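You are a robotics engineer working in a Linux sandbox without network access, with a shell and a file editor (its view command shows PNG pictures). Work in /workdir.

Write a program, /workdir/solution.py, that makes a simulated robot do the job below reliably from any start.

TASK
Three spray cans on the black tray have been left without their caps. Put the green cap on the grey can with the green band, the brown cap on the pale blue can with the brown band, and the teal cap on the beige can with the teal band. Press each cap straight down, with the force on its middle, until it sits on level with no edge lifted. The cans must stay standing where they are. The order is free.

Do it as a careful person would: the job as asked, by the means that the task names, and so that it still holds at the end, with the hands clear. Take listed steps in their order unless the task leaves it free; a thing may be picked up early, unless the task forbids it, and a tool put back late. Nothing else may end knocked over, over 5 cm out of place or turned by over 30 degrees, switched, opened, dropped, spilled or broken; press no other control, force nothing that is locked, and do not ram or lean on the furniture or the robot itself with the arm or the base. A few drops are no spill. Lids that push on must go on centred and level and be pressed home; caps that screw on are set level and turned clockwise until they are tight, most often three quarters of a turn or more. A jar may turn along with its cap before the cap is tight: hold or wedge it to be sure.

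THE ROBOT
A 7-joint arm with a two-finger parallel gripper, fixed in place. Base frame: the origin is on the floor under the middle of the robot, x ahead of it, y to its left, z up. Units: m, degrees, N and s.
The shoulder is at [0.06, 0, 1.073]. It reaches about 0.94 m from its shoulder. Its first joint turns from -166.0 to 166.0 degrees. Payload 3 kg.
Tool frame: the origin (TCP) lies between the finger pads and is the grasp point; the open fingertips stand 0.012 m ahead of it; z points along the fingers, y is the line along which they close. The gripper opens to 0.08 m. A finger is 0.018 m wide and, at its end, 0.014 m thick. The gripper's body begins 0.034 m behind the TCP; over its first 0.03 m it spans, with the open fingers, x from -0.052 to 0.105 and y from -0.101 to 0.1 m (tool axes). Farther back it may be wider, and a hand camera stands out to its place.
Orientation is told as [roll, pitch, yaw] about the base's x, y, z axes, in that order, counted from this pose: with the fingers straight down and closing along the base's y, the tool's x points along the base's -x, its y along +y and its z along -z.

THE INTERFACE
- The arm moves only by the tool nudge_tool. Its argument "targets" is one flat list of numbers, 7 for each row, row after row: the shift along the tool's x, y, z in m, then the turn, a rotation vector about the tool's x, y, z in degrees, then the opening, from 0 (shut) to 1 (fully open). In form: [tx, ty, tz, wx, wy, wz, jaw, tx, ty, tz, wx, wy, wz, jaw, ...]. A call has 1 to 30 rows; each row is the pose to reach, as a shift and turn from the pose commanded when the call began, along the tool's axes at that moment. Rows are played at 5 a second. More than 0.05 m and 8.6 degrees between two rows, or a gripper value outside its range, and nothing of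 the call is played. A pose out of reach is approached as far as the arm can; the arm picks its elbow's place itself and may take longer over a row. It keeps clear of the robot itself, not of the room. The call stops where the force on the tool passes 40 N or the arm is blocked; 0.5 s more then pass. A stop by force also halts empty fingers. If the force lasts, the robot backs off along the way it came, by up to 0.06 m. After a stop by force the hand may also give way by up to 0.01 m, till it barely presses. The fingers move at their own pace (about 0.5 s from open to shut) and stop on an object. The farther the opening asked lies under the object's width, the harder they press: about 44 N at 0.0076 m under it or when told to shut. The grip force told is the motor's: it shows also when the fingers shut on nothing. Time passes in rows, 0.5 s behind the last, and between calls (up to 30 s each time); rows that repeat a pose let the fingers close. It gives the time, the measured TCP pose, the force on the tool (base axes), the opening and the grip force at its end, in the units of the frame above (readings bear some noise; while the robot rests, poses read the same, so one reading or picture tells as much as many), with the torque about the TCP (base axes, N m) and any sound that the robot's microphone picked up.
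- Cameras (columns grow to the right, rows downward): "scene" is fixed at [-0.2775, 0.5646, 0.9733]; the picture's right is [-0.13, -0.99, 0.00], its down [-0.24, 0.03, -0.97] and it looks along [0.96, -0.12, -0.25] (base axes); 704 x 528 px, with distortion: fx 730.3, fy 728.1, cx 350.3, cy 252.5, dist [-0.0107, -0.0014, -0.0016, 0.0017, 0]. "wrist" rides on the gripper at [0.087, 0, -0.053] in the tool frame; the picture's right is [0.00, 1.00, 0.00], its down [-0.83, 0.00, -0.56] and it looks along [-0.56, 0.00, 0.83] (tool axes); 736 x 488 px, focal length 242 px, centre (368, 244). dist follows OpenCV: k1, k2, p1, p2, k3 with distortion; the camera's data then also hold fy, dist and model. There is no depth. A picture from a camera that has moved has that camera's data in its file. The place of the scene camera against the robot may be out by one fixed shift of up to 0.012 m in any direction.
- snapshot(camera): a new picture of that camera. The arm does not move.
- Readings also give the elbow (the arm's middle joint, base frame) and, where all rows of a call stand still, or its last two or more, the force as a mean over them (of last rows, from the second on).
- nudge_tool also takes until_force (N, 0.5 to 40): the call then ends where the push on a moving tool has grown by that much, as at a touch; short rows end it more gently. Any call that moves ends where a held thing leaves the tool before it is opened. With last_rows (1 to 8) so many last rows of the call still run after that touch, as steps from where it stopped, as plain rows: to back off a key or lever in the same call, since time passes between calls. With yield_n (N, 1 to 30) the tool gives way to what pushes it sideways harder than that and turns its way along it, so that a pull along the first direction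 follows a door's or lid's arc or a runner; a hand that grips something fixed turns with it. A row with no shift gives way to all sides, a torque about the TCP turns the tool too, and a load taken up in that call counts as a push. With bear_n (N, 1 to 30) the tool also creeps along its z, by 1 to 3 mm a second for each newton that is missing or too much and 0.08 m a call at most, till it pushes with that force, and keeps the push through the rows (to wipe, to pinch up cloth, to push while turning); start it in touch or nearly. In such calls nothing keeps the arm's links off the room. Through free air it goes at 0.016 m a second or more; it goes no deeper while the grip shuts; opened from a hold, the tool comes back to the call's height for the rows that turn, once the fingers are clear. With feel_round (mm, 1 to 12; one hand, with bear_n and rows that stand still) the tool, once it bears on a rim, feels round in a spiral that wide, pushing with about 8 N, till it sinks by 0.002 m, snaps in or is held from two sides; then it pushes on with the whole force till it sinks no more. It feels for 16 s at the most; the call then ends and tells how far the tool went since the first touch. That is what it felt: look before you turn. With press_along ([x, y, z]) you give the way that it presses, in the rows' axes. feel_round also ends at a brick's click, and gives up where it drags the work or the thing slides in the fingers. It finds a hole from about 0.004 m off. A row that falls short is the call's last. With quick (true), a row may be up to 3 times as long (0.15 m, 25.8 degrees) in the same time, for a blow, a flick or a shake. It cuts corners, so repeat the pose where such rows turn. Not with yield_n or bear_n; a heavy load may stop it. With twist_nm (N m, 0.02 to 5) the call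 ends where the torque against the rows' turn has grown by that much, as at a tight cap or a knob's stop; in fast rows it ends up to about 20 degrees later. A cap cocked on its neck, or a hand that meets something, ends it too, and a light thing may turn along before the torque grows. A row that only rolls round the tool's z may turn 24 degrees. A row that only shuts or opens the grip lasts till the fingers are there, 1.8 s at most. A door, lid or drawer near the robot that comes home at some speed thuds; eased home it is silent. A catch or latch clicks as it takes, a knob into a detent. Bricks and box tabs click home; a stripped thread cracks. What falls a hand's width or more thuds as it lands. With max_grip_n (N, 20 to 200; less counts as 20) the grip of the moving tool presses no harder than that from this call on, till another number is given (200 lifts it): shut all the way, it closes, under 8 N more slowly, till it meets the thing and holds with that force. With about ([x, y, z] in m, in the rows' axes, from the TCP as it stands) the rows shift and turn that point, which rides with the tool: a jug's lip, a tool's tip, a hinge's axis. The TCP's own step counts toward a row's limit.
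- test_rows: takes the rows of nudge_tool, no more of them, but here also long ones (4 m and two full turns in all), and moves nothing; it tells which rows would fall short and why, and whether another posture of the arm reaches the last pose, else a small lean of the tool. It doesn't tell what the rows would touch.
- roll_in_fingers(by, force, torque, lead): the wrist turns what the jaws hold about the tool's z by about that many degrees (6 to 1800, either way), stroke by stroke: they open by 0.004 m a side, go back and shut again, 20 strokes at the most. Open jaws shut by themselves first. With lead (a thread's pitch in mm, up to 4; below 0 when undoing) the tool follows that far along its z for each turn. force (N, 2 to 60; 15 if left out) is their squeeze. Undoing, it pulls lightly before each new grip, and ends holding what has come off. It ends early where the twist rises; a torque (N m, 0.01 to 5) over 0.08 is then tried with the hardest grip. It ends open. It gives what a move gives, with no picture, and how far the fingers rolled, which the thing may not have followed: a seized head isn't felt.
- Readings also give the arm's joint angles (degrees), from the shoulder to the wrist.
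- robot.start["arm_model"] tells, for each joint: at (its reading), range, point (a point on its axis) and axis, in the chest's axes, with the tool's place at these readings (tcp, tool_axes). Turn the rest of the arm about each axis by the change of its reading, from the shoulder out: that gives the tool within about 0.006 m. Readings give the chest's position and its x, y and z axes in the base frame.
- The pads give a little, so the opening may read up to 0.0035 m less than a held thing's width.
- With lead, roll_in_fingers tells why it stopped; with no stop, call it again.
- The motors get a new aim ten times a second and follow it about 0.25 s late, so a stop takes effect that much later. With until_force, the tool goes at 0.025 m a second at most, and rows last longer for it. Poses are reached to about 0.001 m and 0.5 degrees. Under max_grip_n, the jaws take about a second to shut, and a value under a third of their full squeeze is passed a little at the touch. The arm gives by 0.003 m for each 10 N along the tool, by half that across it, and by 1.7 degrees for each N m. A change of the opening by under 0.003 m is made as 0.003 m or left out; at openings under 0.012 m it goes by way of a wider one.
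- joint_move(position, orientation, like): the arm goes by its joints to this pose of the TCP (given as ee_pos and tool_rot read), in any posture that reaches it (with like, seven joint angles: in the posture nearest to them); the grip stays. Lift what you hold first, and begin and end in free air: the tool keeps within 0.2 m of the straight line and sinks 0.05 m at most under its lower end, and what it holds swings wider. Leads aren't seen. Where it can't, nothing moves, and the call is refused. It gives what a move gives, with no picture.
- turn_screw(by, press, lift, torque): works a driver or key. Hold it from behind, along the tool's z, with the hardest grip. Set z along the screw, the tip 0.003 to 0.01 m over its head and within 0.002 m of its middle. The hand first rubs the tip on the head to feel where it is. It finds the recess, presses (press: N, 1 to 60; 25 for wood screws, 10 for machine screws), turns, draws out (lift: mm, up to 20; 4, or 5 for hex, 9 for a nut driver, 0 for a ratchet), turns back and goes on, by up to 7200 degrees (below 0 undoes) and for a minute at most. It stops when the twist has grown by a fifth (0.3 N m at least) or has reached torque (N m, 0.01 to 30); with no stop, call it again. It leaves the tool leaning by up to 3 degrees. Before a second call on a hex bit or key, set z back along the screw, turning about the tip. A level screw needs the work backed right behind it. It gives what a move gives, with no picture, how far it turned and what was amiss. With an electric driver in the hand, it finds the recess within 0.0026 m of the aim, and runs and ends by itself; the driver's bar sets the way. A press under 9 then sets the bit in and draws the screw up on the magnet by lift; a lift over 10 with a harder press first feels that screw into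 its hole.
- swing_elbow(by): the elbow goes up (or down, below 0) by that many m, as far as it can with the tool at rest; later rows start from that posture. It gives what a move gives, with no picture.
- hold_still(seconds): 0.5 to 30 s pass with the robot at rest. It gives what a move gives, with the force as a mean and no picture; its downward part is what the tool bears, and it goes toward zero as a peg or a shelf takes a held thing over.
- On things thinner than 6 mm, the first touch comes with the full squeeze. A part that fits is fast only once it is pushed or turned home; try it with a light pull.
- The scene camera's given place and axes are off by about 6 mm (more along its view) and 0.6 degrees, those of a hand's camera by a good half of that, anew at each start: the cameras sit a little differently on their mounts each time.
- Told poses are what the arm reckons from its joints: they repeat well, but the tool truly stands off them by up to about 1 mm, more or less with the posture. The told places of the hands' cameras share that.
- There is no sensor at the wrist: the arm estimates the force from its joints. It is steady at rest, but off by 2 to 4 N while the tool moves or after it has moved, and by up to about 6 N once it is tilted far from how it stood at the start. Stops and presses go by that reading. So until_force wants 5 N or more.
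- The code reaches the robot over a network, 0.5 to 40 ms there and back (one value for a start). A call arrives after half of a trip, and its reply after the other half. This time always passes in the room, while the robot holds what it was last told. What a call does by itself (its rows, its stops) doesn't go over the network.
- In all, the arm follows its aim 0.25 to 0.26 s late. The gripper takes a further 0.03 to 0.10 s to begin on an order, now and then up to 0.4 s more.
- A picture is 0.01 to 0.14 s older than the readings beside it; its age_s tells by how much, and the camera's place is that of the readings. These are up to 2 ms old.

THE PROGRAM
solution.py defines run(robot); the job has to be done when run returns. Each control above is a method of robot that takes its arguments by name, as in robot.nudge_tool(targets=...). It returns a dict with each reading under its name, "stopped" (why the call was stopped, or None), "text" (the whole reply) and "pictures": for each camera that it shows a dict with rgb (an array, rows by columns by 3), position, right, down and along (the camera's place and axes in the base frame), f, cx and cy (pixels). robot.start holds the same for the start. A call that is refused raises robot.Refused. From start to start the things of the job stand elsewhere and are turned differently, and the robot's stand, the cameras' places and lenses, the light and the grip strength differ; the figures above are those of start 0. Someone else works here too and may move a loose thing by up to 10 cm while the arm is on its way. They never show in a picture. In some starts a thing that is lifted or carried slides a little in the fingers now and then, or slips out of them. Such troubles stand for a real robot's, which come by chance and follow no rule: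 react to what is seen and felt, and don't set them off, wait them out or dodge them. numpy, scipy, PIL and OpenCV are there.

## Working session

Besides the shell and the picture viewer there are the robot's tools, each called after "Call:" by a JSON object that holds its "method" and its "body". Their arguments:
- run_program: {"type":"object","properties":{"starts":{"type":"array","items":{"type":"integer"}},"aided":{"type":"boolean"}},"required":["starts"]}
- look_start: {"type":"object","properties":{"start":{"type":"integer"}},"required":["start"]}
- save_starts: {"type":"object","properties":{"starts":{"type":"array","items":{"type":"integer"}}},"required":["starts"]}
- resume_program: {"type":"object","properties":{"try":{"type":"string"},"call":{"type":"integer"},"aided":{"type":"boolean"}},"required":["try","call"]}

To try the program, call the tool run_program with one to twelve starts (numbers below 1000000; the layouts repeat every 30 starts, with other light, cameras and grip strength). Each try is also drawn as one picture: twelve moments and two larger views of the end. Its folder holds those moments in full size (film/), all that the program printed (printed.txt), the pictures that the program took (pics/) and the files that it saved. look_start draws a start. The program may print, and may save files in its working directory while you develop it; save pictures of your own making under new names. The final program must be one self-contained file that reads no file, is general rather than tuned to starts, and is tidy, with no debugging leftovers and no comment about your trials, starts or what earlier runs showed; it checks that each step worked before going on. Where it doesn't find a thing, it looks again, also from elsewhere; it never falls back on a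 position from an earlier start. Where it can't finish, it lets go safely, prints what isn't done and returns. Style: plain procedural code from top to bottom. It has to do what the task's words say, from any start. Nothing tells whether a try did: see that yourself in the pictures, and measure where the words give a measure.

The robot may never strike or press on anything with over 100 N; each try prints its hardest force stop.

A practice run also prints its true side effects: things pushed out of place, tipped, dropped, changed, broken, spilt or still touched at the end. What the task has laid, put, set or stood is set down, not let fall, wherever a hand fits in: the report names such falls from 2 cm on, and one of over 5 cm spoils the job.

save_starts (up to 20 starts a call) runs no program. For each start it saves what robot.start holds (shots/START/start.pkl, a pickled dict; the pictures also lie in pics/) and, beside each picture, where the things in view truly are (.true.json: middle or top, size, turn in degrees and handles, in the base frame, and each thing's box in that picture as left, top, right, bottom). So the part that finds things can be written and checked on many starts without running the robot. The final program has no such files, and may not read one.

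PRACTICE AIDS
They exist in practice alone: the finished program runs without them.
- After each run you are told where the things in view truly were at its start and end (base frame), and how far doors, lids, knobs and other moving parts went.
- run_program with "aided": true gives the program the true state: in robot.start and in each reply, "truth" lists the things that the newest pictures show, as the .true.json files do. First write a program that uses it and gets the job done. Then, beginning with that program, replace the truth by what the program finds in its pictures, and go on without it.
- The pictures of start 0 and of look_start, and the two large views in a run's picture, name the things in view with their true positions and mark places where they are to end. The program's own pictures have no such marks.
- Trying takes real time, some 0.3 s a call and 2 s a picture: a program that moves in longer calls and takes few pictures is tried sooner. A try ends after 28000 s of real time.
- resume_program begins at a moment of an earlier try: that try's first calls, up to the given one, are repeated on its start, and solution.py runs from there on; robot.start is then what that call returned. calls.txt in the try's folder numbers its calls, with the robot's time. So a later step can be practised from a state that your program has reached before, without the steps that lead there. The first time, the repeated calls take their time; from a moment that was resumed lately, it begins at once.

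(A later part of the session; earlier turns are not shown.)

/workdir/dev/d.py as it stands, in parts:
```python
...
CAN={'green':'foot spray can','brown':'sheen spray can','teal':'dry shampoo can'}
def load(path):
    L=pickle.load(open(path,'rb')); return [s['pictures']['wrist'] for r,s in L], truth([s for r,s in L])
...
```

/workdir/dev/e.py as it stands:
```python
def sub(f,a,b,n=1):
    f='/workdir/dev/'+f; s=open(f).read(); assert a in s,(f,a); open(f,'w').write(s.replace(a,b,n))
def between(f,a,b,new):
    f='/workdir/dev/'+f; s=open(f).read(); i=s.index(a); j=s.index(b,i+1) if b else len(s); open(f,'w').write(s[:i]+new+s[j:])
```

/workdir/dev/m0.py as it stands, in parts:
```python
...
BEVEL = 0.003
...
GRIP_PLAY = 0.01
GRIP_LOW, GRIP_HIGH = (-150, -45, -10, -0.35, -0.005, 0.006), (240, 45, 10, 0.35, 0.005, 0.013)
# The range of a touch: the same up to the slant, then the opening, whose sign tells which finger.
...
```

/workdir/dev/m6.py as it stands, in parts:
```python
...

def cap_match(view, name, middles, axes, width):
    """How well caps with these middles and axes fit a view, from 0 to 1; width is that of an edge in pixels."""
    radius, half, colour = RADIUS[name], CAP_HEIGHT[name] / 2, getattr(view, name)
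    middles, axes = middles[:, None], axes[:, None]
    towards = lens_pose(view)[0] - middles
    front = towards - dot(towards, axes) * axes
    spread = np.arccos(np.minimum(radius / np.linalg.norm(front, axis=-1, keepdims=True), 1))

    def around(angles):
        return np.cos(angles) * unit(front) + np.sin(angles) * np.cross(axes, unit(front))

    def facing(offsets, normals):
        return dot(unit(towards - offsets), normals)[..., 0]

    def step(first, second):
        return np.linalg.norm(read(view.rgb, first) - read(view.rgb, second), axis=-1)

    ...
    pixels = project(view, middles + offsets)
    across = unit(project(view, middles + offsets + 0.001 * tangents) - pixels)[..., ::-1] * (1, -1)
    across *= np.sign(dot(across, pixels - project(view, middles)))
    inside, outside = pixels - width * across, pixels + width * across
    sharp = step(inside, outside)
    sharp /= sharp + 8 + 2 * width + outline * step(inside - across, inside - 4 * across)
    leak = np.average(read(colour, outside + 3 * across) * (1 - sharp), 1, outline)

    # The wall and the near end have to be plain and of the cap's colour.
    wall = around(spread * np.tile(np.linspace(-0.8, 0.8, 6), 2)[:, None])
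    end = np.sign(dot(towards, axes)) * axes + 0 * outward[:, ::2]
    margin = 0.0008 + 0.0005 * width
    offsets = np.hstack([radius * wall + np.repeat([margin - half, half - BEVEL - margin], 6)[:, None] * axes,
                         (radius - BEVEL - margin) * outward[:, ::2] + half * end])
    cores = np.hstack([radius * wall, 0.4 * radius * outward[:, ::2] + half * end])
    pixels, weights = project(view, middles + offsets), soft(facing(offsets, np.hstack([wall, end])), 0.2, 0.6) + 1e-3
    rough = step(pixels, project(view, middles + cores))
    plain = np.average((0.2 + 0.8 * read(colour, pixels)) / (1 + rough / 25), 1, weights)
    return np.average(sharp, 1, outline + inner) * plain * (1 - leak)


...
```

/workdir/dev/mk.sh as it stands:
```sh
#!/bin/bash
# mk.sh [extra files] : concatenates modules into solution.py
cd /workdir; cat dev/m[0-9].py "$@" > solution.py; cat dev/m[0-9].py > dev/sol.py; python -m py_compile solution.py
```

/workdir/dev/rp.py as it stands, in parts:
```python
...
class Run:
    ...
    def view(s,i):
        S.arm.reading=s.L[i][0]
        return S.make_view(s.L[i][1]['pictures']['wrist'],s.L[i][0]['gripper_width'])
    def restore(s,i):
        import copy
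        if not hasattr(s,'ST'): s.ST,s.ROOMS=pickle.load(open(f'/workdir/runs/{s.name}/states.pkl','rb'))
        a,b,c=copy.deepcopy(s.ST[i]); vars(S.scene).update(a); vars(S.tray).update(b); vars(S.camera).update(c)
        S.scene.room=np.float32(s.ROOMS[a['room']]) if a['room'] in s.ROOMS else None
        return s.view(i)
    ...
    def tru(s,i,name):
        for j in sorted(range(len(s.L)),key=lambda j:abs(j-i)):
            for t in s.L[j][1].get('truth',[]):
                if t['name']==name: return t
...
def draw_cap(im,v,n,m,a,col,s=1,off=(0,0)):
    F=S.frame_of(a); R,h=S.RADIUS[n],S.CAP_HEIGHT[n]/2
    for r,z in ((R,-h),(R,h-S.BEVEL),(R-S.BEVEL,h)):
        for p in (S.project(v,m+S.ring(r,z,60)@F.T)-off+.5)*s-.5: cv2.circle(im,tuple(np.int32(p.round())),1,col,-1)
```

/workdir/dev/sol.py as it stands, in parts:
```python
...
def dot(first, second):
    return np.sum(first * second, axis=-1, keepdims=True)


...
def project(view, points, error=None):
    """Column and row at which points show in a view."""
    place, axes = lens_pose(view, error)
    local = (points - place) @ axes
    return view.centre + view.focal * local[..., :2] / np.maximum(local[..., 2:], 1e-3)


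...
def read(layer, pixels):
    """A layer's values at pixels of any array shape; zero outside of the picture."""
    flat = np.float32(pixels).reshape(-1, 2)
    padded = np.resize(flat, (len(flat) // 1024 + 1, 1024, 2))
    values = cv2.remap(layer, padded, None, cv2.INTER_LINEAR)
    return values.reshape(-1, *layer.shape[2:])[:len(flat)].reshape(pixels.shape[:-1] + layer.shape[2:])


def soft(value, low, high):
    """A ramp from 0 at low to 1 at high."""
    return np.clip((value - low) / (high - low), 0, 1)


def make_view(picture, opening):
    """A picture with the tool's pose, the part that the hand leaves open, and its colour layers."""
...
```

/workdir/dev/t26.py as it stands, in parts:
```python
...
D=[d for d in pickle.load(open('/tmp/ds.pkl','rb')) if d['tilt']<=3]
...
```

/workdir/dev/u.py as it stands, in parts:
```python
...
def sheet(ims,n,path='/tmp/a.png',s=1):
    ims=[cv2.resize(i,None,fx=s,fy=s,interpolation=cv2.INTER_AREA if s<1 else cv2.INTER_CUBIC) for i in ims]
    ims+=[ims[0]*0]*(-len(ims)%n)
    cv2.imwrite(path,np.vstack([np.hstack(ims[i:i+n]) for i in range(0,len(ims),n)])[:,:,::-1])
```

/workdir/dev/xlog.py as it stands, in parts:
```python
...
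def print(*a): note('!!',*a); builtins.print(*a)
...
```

```bash
cd /workdir; cat solution.py; for r in runs/015* runs/016*; do echo $r; grep -B3 "left the tool" $r/trace.txt | grep -v '^!!' | cut -c1-160; done
```

```text
def run(robot):
    print(robot.start['text'][:300])
    robot.hold_still(seconds=2)
runs/015_start60
runs/015_start61
runs/015_start63
  room [11.7] q7 [-147.5] stretch [0.6441]
  play 8 [428.6,541.1,603.4] F[-1.7,-1.6,2.1] w0.0562  
  play 3 [428.6,541.1,603.3] F[-1.7,-1.5,2.2] w0.0480  
  play 9 [429.1,540.5,852.5] F[-1.6,-0.6,1.2] w0.0312 stopped in row 9: the held thing left the tool; the commanded pose is  ['heard: thud']
runs/015_start64
runs/015_start65
runs/015_start66
runs/016_start61
runs/016_start67
runs/016_start69
  room [13.2] q7 [-98.3] stretch [0.6299]
  play 9 [427.4,541.3,601.1] F[2.2,-0.5,1.6] w0.0560  
  play 3 [427.3,541.3,600.9] F[2.2,-0.5,1.6] w0.0472  
  play 9 [427.4,541.4,825.4] F[0.7,1.2,-1.3] w0.0332 stopped in row 9: the held thing left the tool; the commanded pose is  ['heard: thud']
--
  room [13.9] q7 [-171.3] stretch [0.5928]
  play 8 [431.1,494.1,600.5] F[2.1,-1.0,1.0] w0.0560  
  play 3 [431.1,494.1,600.6] F[2.0,-1.0,1.0] w0.0484  
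  play 9 [431.6,493.9,791.0] F[1.2,1.0,-0.9] w0.0248 stopped in row 7: the held thing left the tool; the commanded pose is  ['heard: thud']
runs/016_start70
runs/016_start71
runs/016_start72
runs/016_start73
set_on_can green
  look 31
  fit_cap green d[-0.7,1.0,0.1] tilt0.8 q0.50 | err [0.4,0.5,-0.8] tilt 0.7 true 0
  play 6 [400.2,624.8,850.6] F[-0.2,1.9,-0.2] w0.0000 stopped in row 4: the held thing left the tool; the commanded pose is  ['heard: thud']
runs/016_start74
set_on_can green
  look 23
  fit_cap green d[-1.1,-2.0,1.2] tilt3.0 q0.42 | err [1.1,0.8,-0.5] tilt 0.3 true 0
  play 6 [403.9,627.8,851.3] F[0.7,-0.8,-0.3] w0.0331 stopped in row 4: the held thing left the tool; the commanded pose is  ['heard: thud']
--
  room [9.5] q7 [25.2] stretch [0.7169]
  play 8 [549.2,582.1,609.5] F[-0.1,0.2,-0.2] w0.0648  
  play 3 [550.5,582.5,609.7] F[0.7,0.3,0.4] w0.0569  
  play 9 [549.1,582.6,745.5] F[0.4,0.9,0.1] w0.0348 stopped in row 6: the held thing left the tool; the commanded pose is  ['heard: thud']
```

Call:
{"method": "resume_program", "body": {"try": "runs/016_start69", "call": 114, "aided": true}}

```text
start 69: the program ran to its end; ended at 201 s after 1 calls; force stops 0; side effects: dry shampoo can/cap is still touched; picture: runs/018_start69/film.png
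truly, at the start (base frame, m): foot spray can middle [0.289, 0.561, 0.649], turned -18.0 degrees; sheen spray can middle [0.405, 0.385, 0.644], turned 21.0 degrees; dry shampoo can middle [0.332, 0.469, 0.643], turned 65.0 degrees; foot spray can button middle [0.289, 0.561, 0.74], slid to -0.0 (shut 0.0, open 0.003); dry shampoo can button middle [0.332, 0.469, 0.727], slid to -0.0 (shut 0.0, open 0.003); sheen spray can button middle [0.405, 0.385, 0.73], slid to -0.0 (shut 0.0, open 0.003); dental floss box middle [0.192, 0.59, 0.583], turned 47.0 degrees; toothbrush middle [0.252, 0.669, 0.664], turned -60.0 degrees; toothbrush middle [0.282, 0.656, 0.664], turned 12.0 degrees
truly, at the end (base frame, m): foot spray can middle [0.29, 0.56, 0.649], turned -18.0 degrees; sheen spray can middle [0.405, 0.385, 0.644], turned 21.0 degrees; dry shampoo can middle [0.332, 0.469, 0.643], turned 65.0 degrees; dry shampoo can cap middle [0.431, 0.494, 0.898], turned 19.0 degrees; dry shampoo can button middle [0.332, 0.469, 0.727], slid to -0.0 (shut 0.0, open 0.003); sheen spray can button middle [0.405, 0.385, 0.73], slid to -0.0 (shut 0.0, open 0.003); foot spray can cap middle [0.29, 0.56, 0.745], turned 44.0 degrees; foam cleanser bottle pump middle [0.517, 0.65, 0.731], slid to -0.0 (shut 0.0, open 0.014); body oil spray spray button middle [0.581, 0.651, 0.764], slid to -0.0 (shut 0.0, open 0.005); sun lotion bottle flip lid middle [0.479, 0.694, 0.747], turned to -0.0 degrees (shut 0.0, open 150.0); leave-in spray spray button middle [0.629, 0.624, 0.759], slid to -0.0 (shut 0.0, open 0.005); setting spray can cap middle [0.434, 0.726, 0.719], turned 5.0 degrees; toothbrush middle [0.282, 0.656, 0.664], turned 12.0 degrees; face mist bottle spray button middle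 [0.331, 0.747, 0.724], slid to -0.0 (shut 0.0, open 0.005); toothbrush middle [0.304, 0.681, 0.664], turned 85.0 degrees; sun lotion bottle middle [0.479, 0.694, 0.654], turned -5.0 degrees
truly, parts that move: foot spray can button slides from 0 (shut) to 3 (open) mm: -0 at the start, -0 to -0 on the way, -0 at the end; dry shampoo can button slides from 0 (shut) to 3 (open) mm: -0 at the start, -0 to -0 on the way, -0 at the end; sheen spray can button slides from 0 (shut) to 3 (open) mm: -0 at the start, -0 to -0 on the way, -0 at the end; foam cleanser bottle pump slides from 0 (shut) to 14 (open) mm: -0 at the start, -0 to -0 on the way, -0 at the end; sun lotion bottle flip lid turns from 0 (shut) to 150 (open) degrees: -0 at the start, -0 to -0 on the way, -0 at the end; body oil spray spray button slides from 0 (shut) to 5 (open) mm: -0 at the start, -0 to -0 on the way, -0 at the end; leave-in spray spray button slides from 0 (shut) to 5 (open) mm: -0 at the start, -0 to -0 on the way, -0 at the end; face mist bottle spray button slides from 0 (shut) to 5 (open) mm: -0 at the start, -0 to -0 on the way, -0 at the end
time_s: 199.0
ee_pos: [0.4308, 0.494, 0.9103]
tool_rot: [-0.1, 0.3, -133.0]
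force: [-0.1, 0.8, -0.8]
mean force: [-0.05, 0.74, -0.79]
torque: [-0.17, -0.02, 0.01]
gripper_width: 0.0484
grasp_force: 17.1
joint angles: [48.0, 23.1, 5.3, 112.2, -2.9, 44.5, -172.0]
elbow: [0.1879, 0.154, 1.331]
joints a
```

```bash
cd /workdir; grep -n "set_on_can teal" runs/016_start69/trace.txt; awk 'NR>=186 && NR<=232' runs/016_start69/trace.txt | cut -c1-190
```

```text
196:set_on_can teal
  look 46
  play 4 [437.8,493.1,730.3] F[1.5,-0.5,0.1] w0.0560  
  look 47
  play 3 [437.7,492.7,640.4] F[2.3,0.7,-1.1] w0.0560  
  look 48
  fit_cap teal d[-0.3,-0.1,0.0] tilt0.0 q0.49 | err [1.2,0.6,0.1] tilt 0.0 true 0
  room [13.4] q7 [-157.9] stretch [0.5955]
  play 8 [438.0,493.1,600.8] F[0.3,0.4,1.4] w0.0560  
  play 3 [438.0,493.0,600.8] F[0.3,0.5,1.6] w0.0484  
  play 9 [438.1,492.7,851.2] F[1.0,0.6,-0.7] w0.0484  
set_on_can teal
  look 49
  fit_cap teal d[-0.9,0.4,-0.4] tilt0.8 q0.46 | err [0.8,-0.1,0.3] tilt 0.5 true 0
  play 5 [332.9,470.8,850.2] F[0.3,0.7,0.2] w0.0484  
  look 50
  fit_cap teal d[-0.7,0.4,-0.5] tilt9.4 q0.39 | err [0.2,-1.0,0.3] tilt 9.4 true 0
  fit_outlines [0.79] [1.0,-0.0,0.0]
  play 3 [333.2,473.4,850.9] F[1.3,1.0,-1.0] w0.0484  
  play 5 [332.8,473.9,785.4] F[0.4,2.4,-0.7] w0.0484  
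  look 51
  fit_cap teal d[-0.3,0.5,-0.2] tilt1.6 q0.32 | err [1.1,-1.2,0.7] tilt 1.2 true 9
  fit_cap teal d[-6.6,-0.4,25.5] tilt45.6 q0.32 | err [-2.1,-10.9,-23.8] tilt 45.3 true 9
  play 1 [332.7,473.7,785.5] F[0.3,2.5,-0.9] w0.0484  
  play 7 [333.0,473.5,758.4] F[1.0,0.5,0.7] w0.0484  
  play 1 [332.6,473.5,758.2] F[1.0,0.5,0.6] w0.0484  
  play 5 [332.5,473.8,743.9] F[2.3,0.3,1.7] w0.0484 stopped in row 5: the force on the tool changed by as much as was aske 
  play 3 [332.2,472.8,743.6] F[1.8,0.3,-0.6] w0.0564  
  play 3 [332.0,473.4,788.6] F[1.1,0.9,-0.8] w0.0564  
press teal
  play 3 [332.0,473.2,850.2] F[0.9,0.6,-1.4] w0.0564  
  play 3 [333.0,470.3,851.0] F[0.3,0.1,0.4] w0.0564  
  play 4 [333.0,469.8,803.6] F[0.4,0.4,1.4] w0.0564  
  look 52
  fit_cap teal d[-0.7,-0.9,-0.1] tilt1.2 q0.26 | err [0.1,-1.1,-1.0] tilt 1.2 true 0
!! Looking again: the teal cap is not seen on its can
back_off 
  play 3 [332.7,469.0,850.7] F[2.5,0.8,-1.5] w0.0564  
  play 3 [332.8,469.3,850.6] F[2.5,0.8,-1.6] w0.0564  
  play 3 [332.8,469.3,850.6] F[2.5,0.8,-1.6] w0.0800  
  play 30 [312.9,553.8,979.2] F[1.4,-0.5,-1.6] w0.0800  
  play 5 [310.0,566.4,1000.5] F[2.0,-0.5,-0.5] w0.0800  
  look 53
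  play 18 [444.1,466.5,1000.7] F[1.6,2.5,1.9] w0.0800  
  look 54
  play 16 [419.5,583.7,1000.8] F[-0.6,-1.5,-2.1] w0.0800  
  look 55
  play 5 [363.7,608.2,850.7] F[2.1,0.2,-2.1] w0.0800  
```

View /workdir/runs/016_start69/film.png

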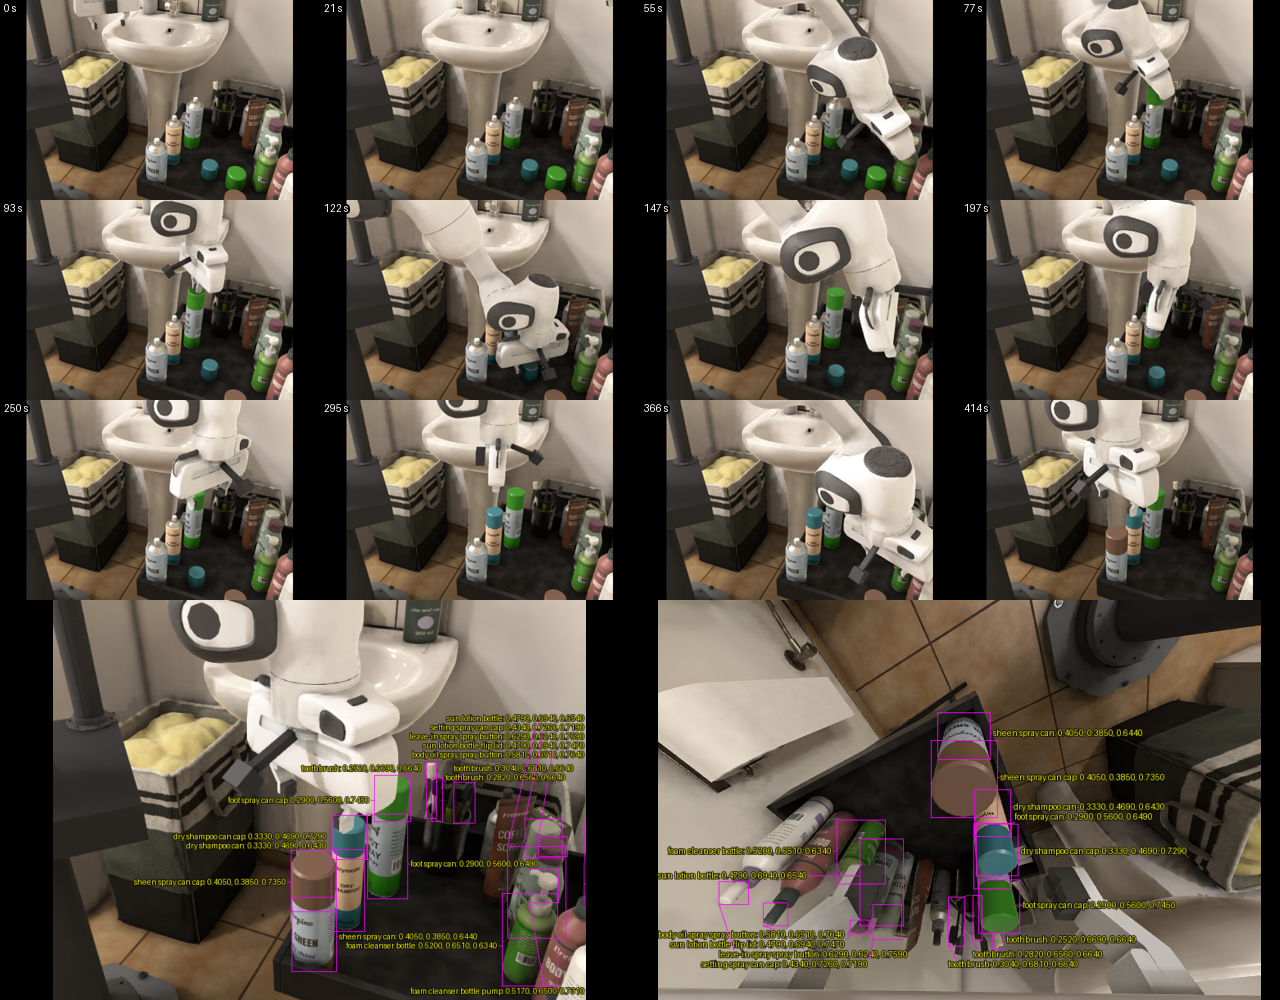

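```bash
cd /workdir; dev/mk.sh dev/xlog.py; cd dev; cat u.py d.py t26.py mkds.py; cat > t27.py <<'E'
from rp import *
from u import *
r=Run('016_start69'); ims=[]
for i in (49,50,51,52):
    v=r.restore(i); t=r.tru(i,CAN['teal']+' cap'); c=S.project(v,np.array(t['centre'])).astype(int)
    x0,y0=max(c[0]-80,0),max(c[1]-80,0)
    a=np.uint8(np.clip(v.rgb,0,255))[y0:y0+160,x0:x0+160]; b=np.uint8(np.dstack([v.teal*255]*3))[y0:y0+160,x0:x0+160]
    ims.append(np.vstack([cv2.resize(a,None,fx=2,fy=2),cv2.resize(b,None,fx=2,fy=2)]))
    print(v.rgb[c[1],c[0]],v.rgb[c[1]-25,c[0]],v.rgb[c[1]+25,c[0]])
cv2.imwrite('/tmp/a.png',np.hstack(ims)[...,::-1])
E
python t27.py
```

```text
import numpy as np, cv2, pickle, json
from scipy.spatial.transform import Rotation as Rot
R0=np.diag([-1.,1,-1])
def toolR(r): return Rot.from_euler('xyz',r['tool_rot'],degrees=True).as_matrix()@R0
def proj(p,X):
    X=np.asarray(X,float); d=X-np.asarray(p['position'])
    x=d@np.asarray(p['right']); y=d@np.asarray(p['down']); z=d@np.asarray(p['along'])
    x=x/z;y=y/z
    if 'dist' in p:
        k1,k2,p1,p2,k3=p['dist']; r2=x*x+y*y; s=1+k1*r2+k2*r2*r2+k3*r2**3
        x,y=x*s+2*p1*x*y+p2*(r2+2*x*x), y*s+p1*(r2+2*y*y)+2*p2*x*y
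    return np.stack([p['f']*x+p['cx'],p.get('fy',p['f'])*y+p['cy']],-1)
def start(s): return pickle.load(open(f'/workdir/shots/{s}/start.pkl','rb'))
def truth(log):
    T={}
    for r in log:
        for t in r.get('truth',[]): T.setdefault(t['name'],t)
    return T
def sheet(ims,n,path='/tmp/a.png',s=1):
    ims=[cv2.resize(i,None,fx=s,fy=s,interpolation=cv2.INTER_AREA if s<1 else cv2.INTER_CUBIC) for i in ims]
    ims+=[ims[0]*0]*(-len(ims)%n)
    cv2.imwrite(path,np.vstack([np.hstack(ims[i:i+n]) for i in range(0,len(ims),n)])[:,:,::-1])
import sys,glob; sys.path.insert(0,'/workdir/dev')
from u import *
np.set_printoptions(precision=3,suppress=True,linewidth=170)
lay=pickle.load(open('/workdir/dev/lay.pkl','rb'))
CAN={'green':'foot spray can','brown':'sheen spray can','teal':'dry shampoo can'}
def load(path):
    L=pickle.load(open(path,'rb')); return [s['pictures']['wrist'] for r,s in L], truth([s for r,s in L])
import sol as S
SETS={int(p.split('start')[1].split('/')[0]):p for p in sorted(glob.glob('/workdir/runs/008_*/log.pkl')+glob.glob('/workdir/runs/010_*/log.pkl')) if not('008_start18' in p or '008_start19' in p)}
def views(k):
    P,T=load(SETS[k]); S.camera.gain=None; S.camera.error=np.zeros(6)
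    return [S.make_view(p,.08) for p in P],T
def true_tray(k):
    a,t,_=lay[k%30]; t=t+(0,.008*(a==0),0); return a,t,t+S.heading(a)*.0365+S.heading(a+90)*.0595
from rp import *
from multiprocessing import Pool
D=[d for d in pickle.load(open('/tmp/ds.pkl','rb')) if d['tilt']<=3]
def one(a):
    k,par=a; d=D[k]; rng=np.random.default_rng(k); S.random=rng
    S.camera.gain=d['gain']; S.camera.error=d['err']; v=S.make_view(d['pic'],d['w']); c,n=d['c'],d['n']; o=[]
    if d['kind']=='held':
        fits=[('held',(c+rng.uniform(-.005,.005,3)*(1,.3,1)@v.axes.T,S.unit(S.UP+v.axes@(rng.uniform(-.15,.15,3)*(1,.4,1))),v.axes,(.012,.003,.012),(8,20,0))),
              ('wide',(c+v.axes@(rng.uniform(-.015,.015,3)*(1,0,1)),-v.axes[:,2],v.axes,(.03,.003,.03),(0,80,0)))]
    elif d['kind']=='stand': fits=[('stand',(c+[.005,-.004,0],S.UP,np.eye(3),(.025,.025,0),(0,0,0)))]
    else: fits=[('oncan',(c+rng.uniform(-.005,.005,3),S.unit(S.UP+rng.uniform(-.1,.1,3)),np.eye(3),(.018,.018,.01),(35,35,0)))]
    for kind,a in fits:
        m,ax,q=S.fit_cap([v],n,*a); o.append((kind,n,q,np.linalg.norm(m-c)*1000,abs(np.degrees(np.arccos(min(ax[2],1)))-d['tilt']),k))
    return o
if __name__=='__main__':
  with Pool(2) as P:
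    for par in map(eval,sys.argv[1:]):
        R=sum(P.map(one,[(k,par) for k in range(len(D))]),[]); print(par)
        for kind in ('held','wide','stand','oncan'):
            o=[x for x in R if x[0]==kind]; q,e,t=np.array([x[2:5] for x in o]).T
            print(' ',kind,len(o),'q min %.2f med %.2f err med %.1f tilt mean %.1f'%(q.min(),np.median(q),np.median(e),t.mean()),[(x[1][0],x[5],float(round(x[2],2)),round(x[3]),round(x[4])) for x in o if x[3]>4 or x[4]>4])
# dataset of close views with truth -> /tmp/ds.pkl
from d import *
import re
D=[]
for p in sys.argv[1:]:
    L=pickle.load(open(f'/workdir/runs/{p}/log.pkl','rb')); S.camera.gain=None
    err=np.array(eval(re.search(r'cam (\[.*?\])',open(f'/workdir/runs/{p}/trace.txt').read()).group(1)))/1000
    for i,(r,s) in enumerate(L):
        v=S.make_view(s['pictures']['wrist'],r['gripper_width']); T={t['name']:t for t in s['truth']}
        for n in S.NAMES:
            t=T.get(CAN[n]+' cap')
            if t and np.linalg.norm(t['centre']-v.place)<.095:
                c=np.array(t['centre']); kind='held' if np.linalg.norm(c-v.place)<.03 and abs(r['gripper_width']-2*S.RADIUS[n])<.004 else 'stand' if c[2]<.62 else 'oncan'
                if kind=='stand' and np.linalg.norm((c-v.place)[:2])>.03: continue
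                D.append(dict(run=p,i=i,n=n,kind=kind,c=c,tilt=t['tilt'],pic=s['pictures']['wrist'],w=r['gripper_width'],err=err,gain=S.camera.gain))
pickle.dump(D,open('/tmp/ds.pkl','wb')); print(len(D))
[48.888 83.388 88.649] [46.061 80.815 86.058] [51.858 84.634 89.646]
[35.571 70.213 75.257] [34.742 69.493 74.41 ] [43.775 74.079 79.702]
[26.749 58.983 62.742] [25.595 57.718 61.811] [49.486 73.085 77.48 ]
[122.082 155.749 172.34 ] [25.332 58.452 62.486] [146.296 175.271 192.961]
```

View /tmp/a.png

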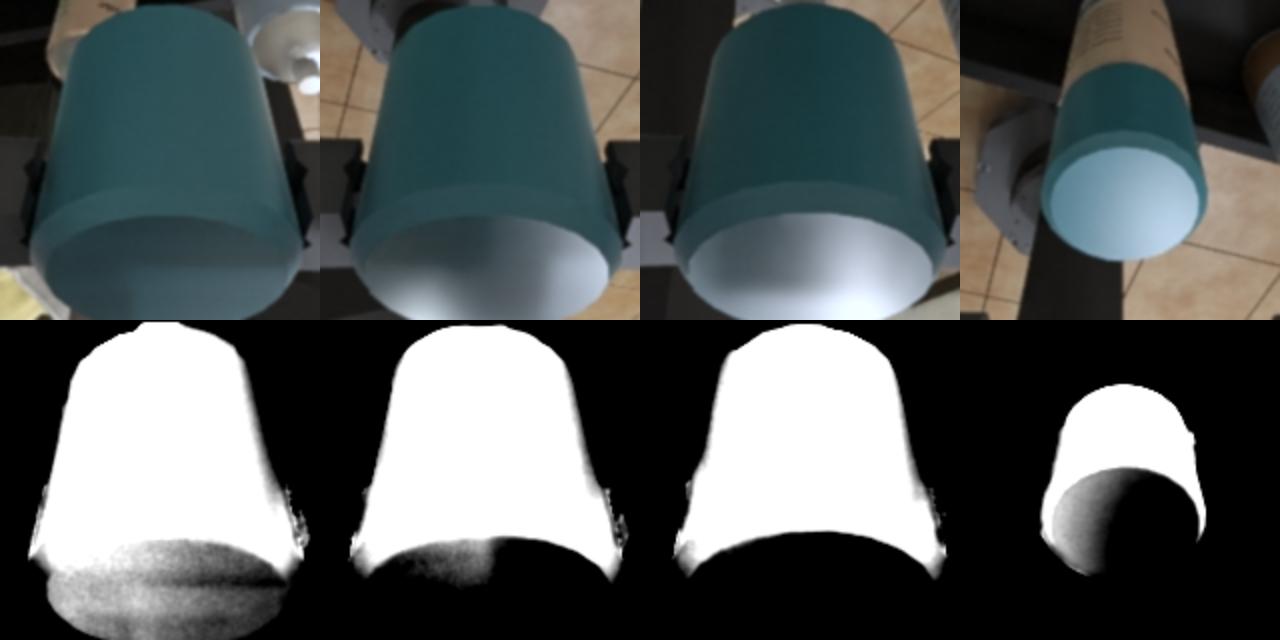

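```bash
cd /workdir/dev; cat e.py; python mkds.py $(cd ../runs; ls -d 014* 015* 016*); time python t26.py '[0]'
```

```text
def sub(f,a,b,n=1):
    f='/workdir/dev/'+f; s=open(f).read(); assert a in s,(f,a); open(f,'w').write(s.replace(a,b,n))
def between(f,a,b,new):
    f='/workdir/dev/'+f; s=open(f).read(); i=s.index(a); j=s.index(b,i+1) if b else len(s); open(f,'w').write(s[:i]+new+s[j:])
325
[0]
  held 132 q min 0.36 med 0.48 err med 1.7 tilt mean 0.7 [('t', 74, 0.41, 3, 6), ('t', 191, 0.39, 1, 9)]
  wide 132 q min 0.30 med 0.46 err med 1.8 tilt mean 1.2 [('t', 50, 0.46, 9, 9), ('b', 54, 0.34, 7, 8), ('t', 74, 0.4, 3, 5), ('g', 152, 0.43, 4, 9), ('t', 191, 0.38, 1, 9), ('g', 208, 0.34, 2, 5), ('g', 209, 0.33, 1, 7), ('g', 210, 0.35, 2, 5), ('g', 284, 0.3, 2, 7), ('g', 288, 0.33, 2, 4), ('g', 289, 0.3, 1, 4)]
  stand 72 q min 0.30 med 0.44 err med 1.0 tilt mean 0.0 []
  oncan 95 q min 0.14 med 0.60 err med 2.2 tilt mean 1.6 [('t', 62, 0.58, 4, 1), ('t', 147, 0.59, 4, 2), ('t', 192, 0.29, 13, 32)]
real	2m55.200s
user	5m32.660s
sys	0m12.637s
```

```bash
cd /workdir/dev; python - <<'E'
from e import *
sub('m6.py','''    plain = np.average((0.2 + 0.8 * read(colour, pixels)) / (1 + rough / 25), 1, weights)
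''','''    plain = (0.2 + 0.8 * read(colour, pixels)) / (1 + rough / 25)
    plain[:, 12:] = np.maximum(plain[:, 12:], GLARE * soft(read(view.value, pixels[:, 12:]) / np.maximum(read(view.value, pixels[:, :12]).mean(1, keepdims=True), 1), 1.2, 1.8))
    plain = np.average(plain, 1, weights)
''')
sub('m6.py','def cap_match(','GLARE=0\ndef cap_match(')
sub('t26.py','k,par=a; d=D[k];','k,par=a; S.GLARE=par[0]; d=D[k];')
sub('t26.py',"if d['tilt']<=3]","if d['tilt']<=3 and (d['n']=='teal' or hash(d['i'])%3==0)]")
E
./mk.sh dev/xlog.py; time python t26.py '[0]' '[.6]'
```

```text
[0]
  held 73 q min 0.36 med 0.47 err med 1.7 tilt mean 0.7 [('t', 45, 0.41, 3, 6), ('t', 110, 0.39, 1, 9)]
  wide 73 q min 0.32 med 0.46 err med 1.9 tilt mean 1.0 [('t', 29, 0.46, 8, 9), ('t', 45, 0.4, 3, 5), ('t', 110, 0.38, 1, 9), ('g', 122, 0.33, 1, 7)]
  stand 41 q min 0.34 med 0.45 err med 1.0 tilt mean 0.0 []
  oncan 54 q min 0.14 med 0.60 err med 2.2 tilt mean 2.3 [('t', 38, 0.58, 4, 1), ('t', 86, 0.59, 4, 2), ('t', 87, 0.59, 4, 2), ('t', 111, 0.26, 11, 51)]
[0.6]
  held 73 q min 0.36 med 0.47 err med 1.8 tilt mean 0.6 [('t', 45, 0.41, 3, 6)]
  wide 73 q min 0.32 med 0.46 err med 1.8 tilt mean 0.9 [('t', 29, 0.46, 9, 9), ('t', 45, 0.4, 3, 5), ('g', 122, 0.33, 1, 7)]
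  stand 41 q min 0.34 med 0.47 err med 1.0 tilt mean 0.0 []
  oncan 54 q min 0.20 med 0.60 err med 2.2 tilt mean 1.4 [('g', 16, 0.2, 3, 4), ('t', 38, 0.58, 4, 2), ('t', 86, 0.59, 4, 2), ('t', 87, 0.59, 4, 2)]
real	3m26.017s
user	6m14.845s
sys	0m13.316s
```

```bash
cd /workdir/dev; cat > t27.py <<'E'
from rp import *
D=[d for d in pickle.load(open('/tmp/ds.pkl','rb')) if d['tilt']<=3 and (d['n']=='teal' or hash(d['i'])%3==0)]
S.GLARE=.6; ims=[]
for k in (16,45,111,38):
    d=D[k]; S.camera.gain=d['gain']; S.camera.error=d['err']; v=S.make_view(d['pic'],d['w']); print(d['run'],d['i'],d['kind'],d['tilt'],d['c']-v.place, S.cap_match(v,d['n'],d['c'][None],S.UP[None],2))
    im=np.uint8(np.clip(v.rgb,0,255)).copy(); c=S.project(v,d['c']).astype(int); x0,y0=max(c[0]-90,0),min(max(c[1]-90,0),488-180)
    im=cv2.resize(im[y0:y0+180,x0:x0+180],None,fx=2,fy=2); draw_cap(im,v,d['n'],d['c'],S.UP,(255,0,0),2,(x0,y0)); ims.append(im)
sheet(ims,4)
E
python t27.py
```

```text
014_start38 51 oncan 0 [ 0.003  0.081 -0.045] [0.132]
015_start63 39 held 0 [-0.001  0.001 -0.015] [0.185]
016_start69 52 oncan 0 [-0.001  0.    -0.074] [0.504]
015_start61 19 oncan 0 [ 0.001 -0.    -0.075] [0.54]
```

View /tmp/a.png

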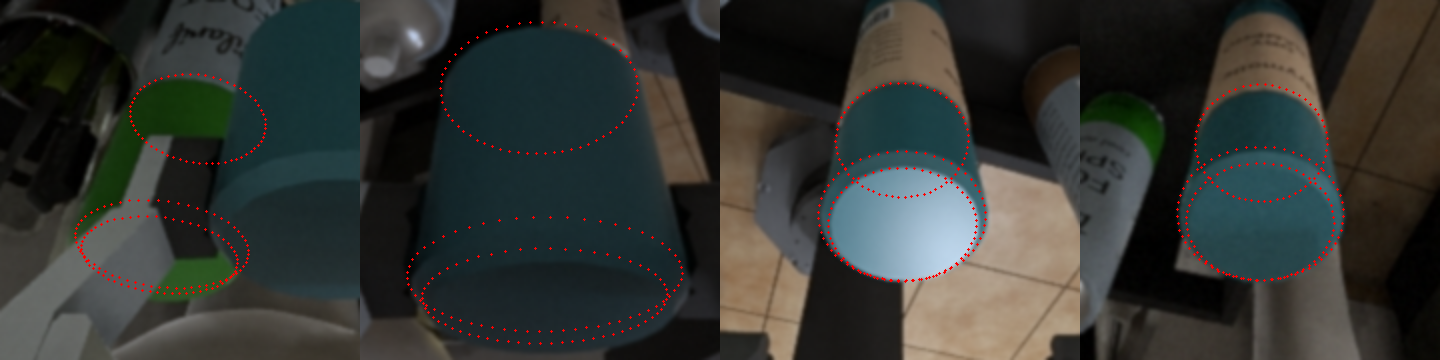

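```bash
cd /workdir/dev; python - <<'E'
from e import *
sub('m6.py','GLARE=0\n','')
between('m6.py','    # The wall and the near end','    return np.average(sharp','''    # The wall and the near end have to be plain and of the cap's colour; the end may also mirror a lamp.
    wall = around(spread * np.tile(np.linspace(-0.8, 0.8, 6), 2)[:, None])
    end = np.sign(dot(towards, axes)) * axes + 0 * outward[:, ::2]
    margin = 0.0008 + 0.0005 * width
    offsets = np.hstack([radius * wall + np.repeat([margin - half, half - BEVEL - margin], 6)[:, None] * axes,
                         (radius - BEVEL - margin) * outward[:, ::2] + half * end])
    cores = np.hstack([radius * wall, 0.4 * radius * outward[:, ::2] + half * end])
    pixels, weights = project(view, middles + offsets), soft(facing(offsets, np.hstack([wall, end])), 0.2, 0.6) + 1e-3
    plain = (0.2 + 0.8 * read(colour, pixels)) / (1 + step(pixels, project(view, middles + cores)) / 25)
    values = read(view.value, pixels) + 1
    glare = soft(values[:, 12:] / values[:, :12].mean(1, keepdims=True), 1.2, 1.8)
    plain[:, 12:] = np.maximum(plain[:, 12:], 0.6 * glare)
''')
sub('m6.py','    return np.average(sharp, 1, outline + inner) * plain * (1 - leak)','    return np.average(sharp, 1, outline + inner) * np.average(plain, 1, weights) * (1 - leak)')
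sub('m0.py','(240, 45, 10, 0.35, 0.005, 0.013)','(240, 45, 10, 0.35, 0.005, 0.019)')
E
./mk.sh dev/xlog.py
```

```text
(no output)
```

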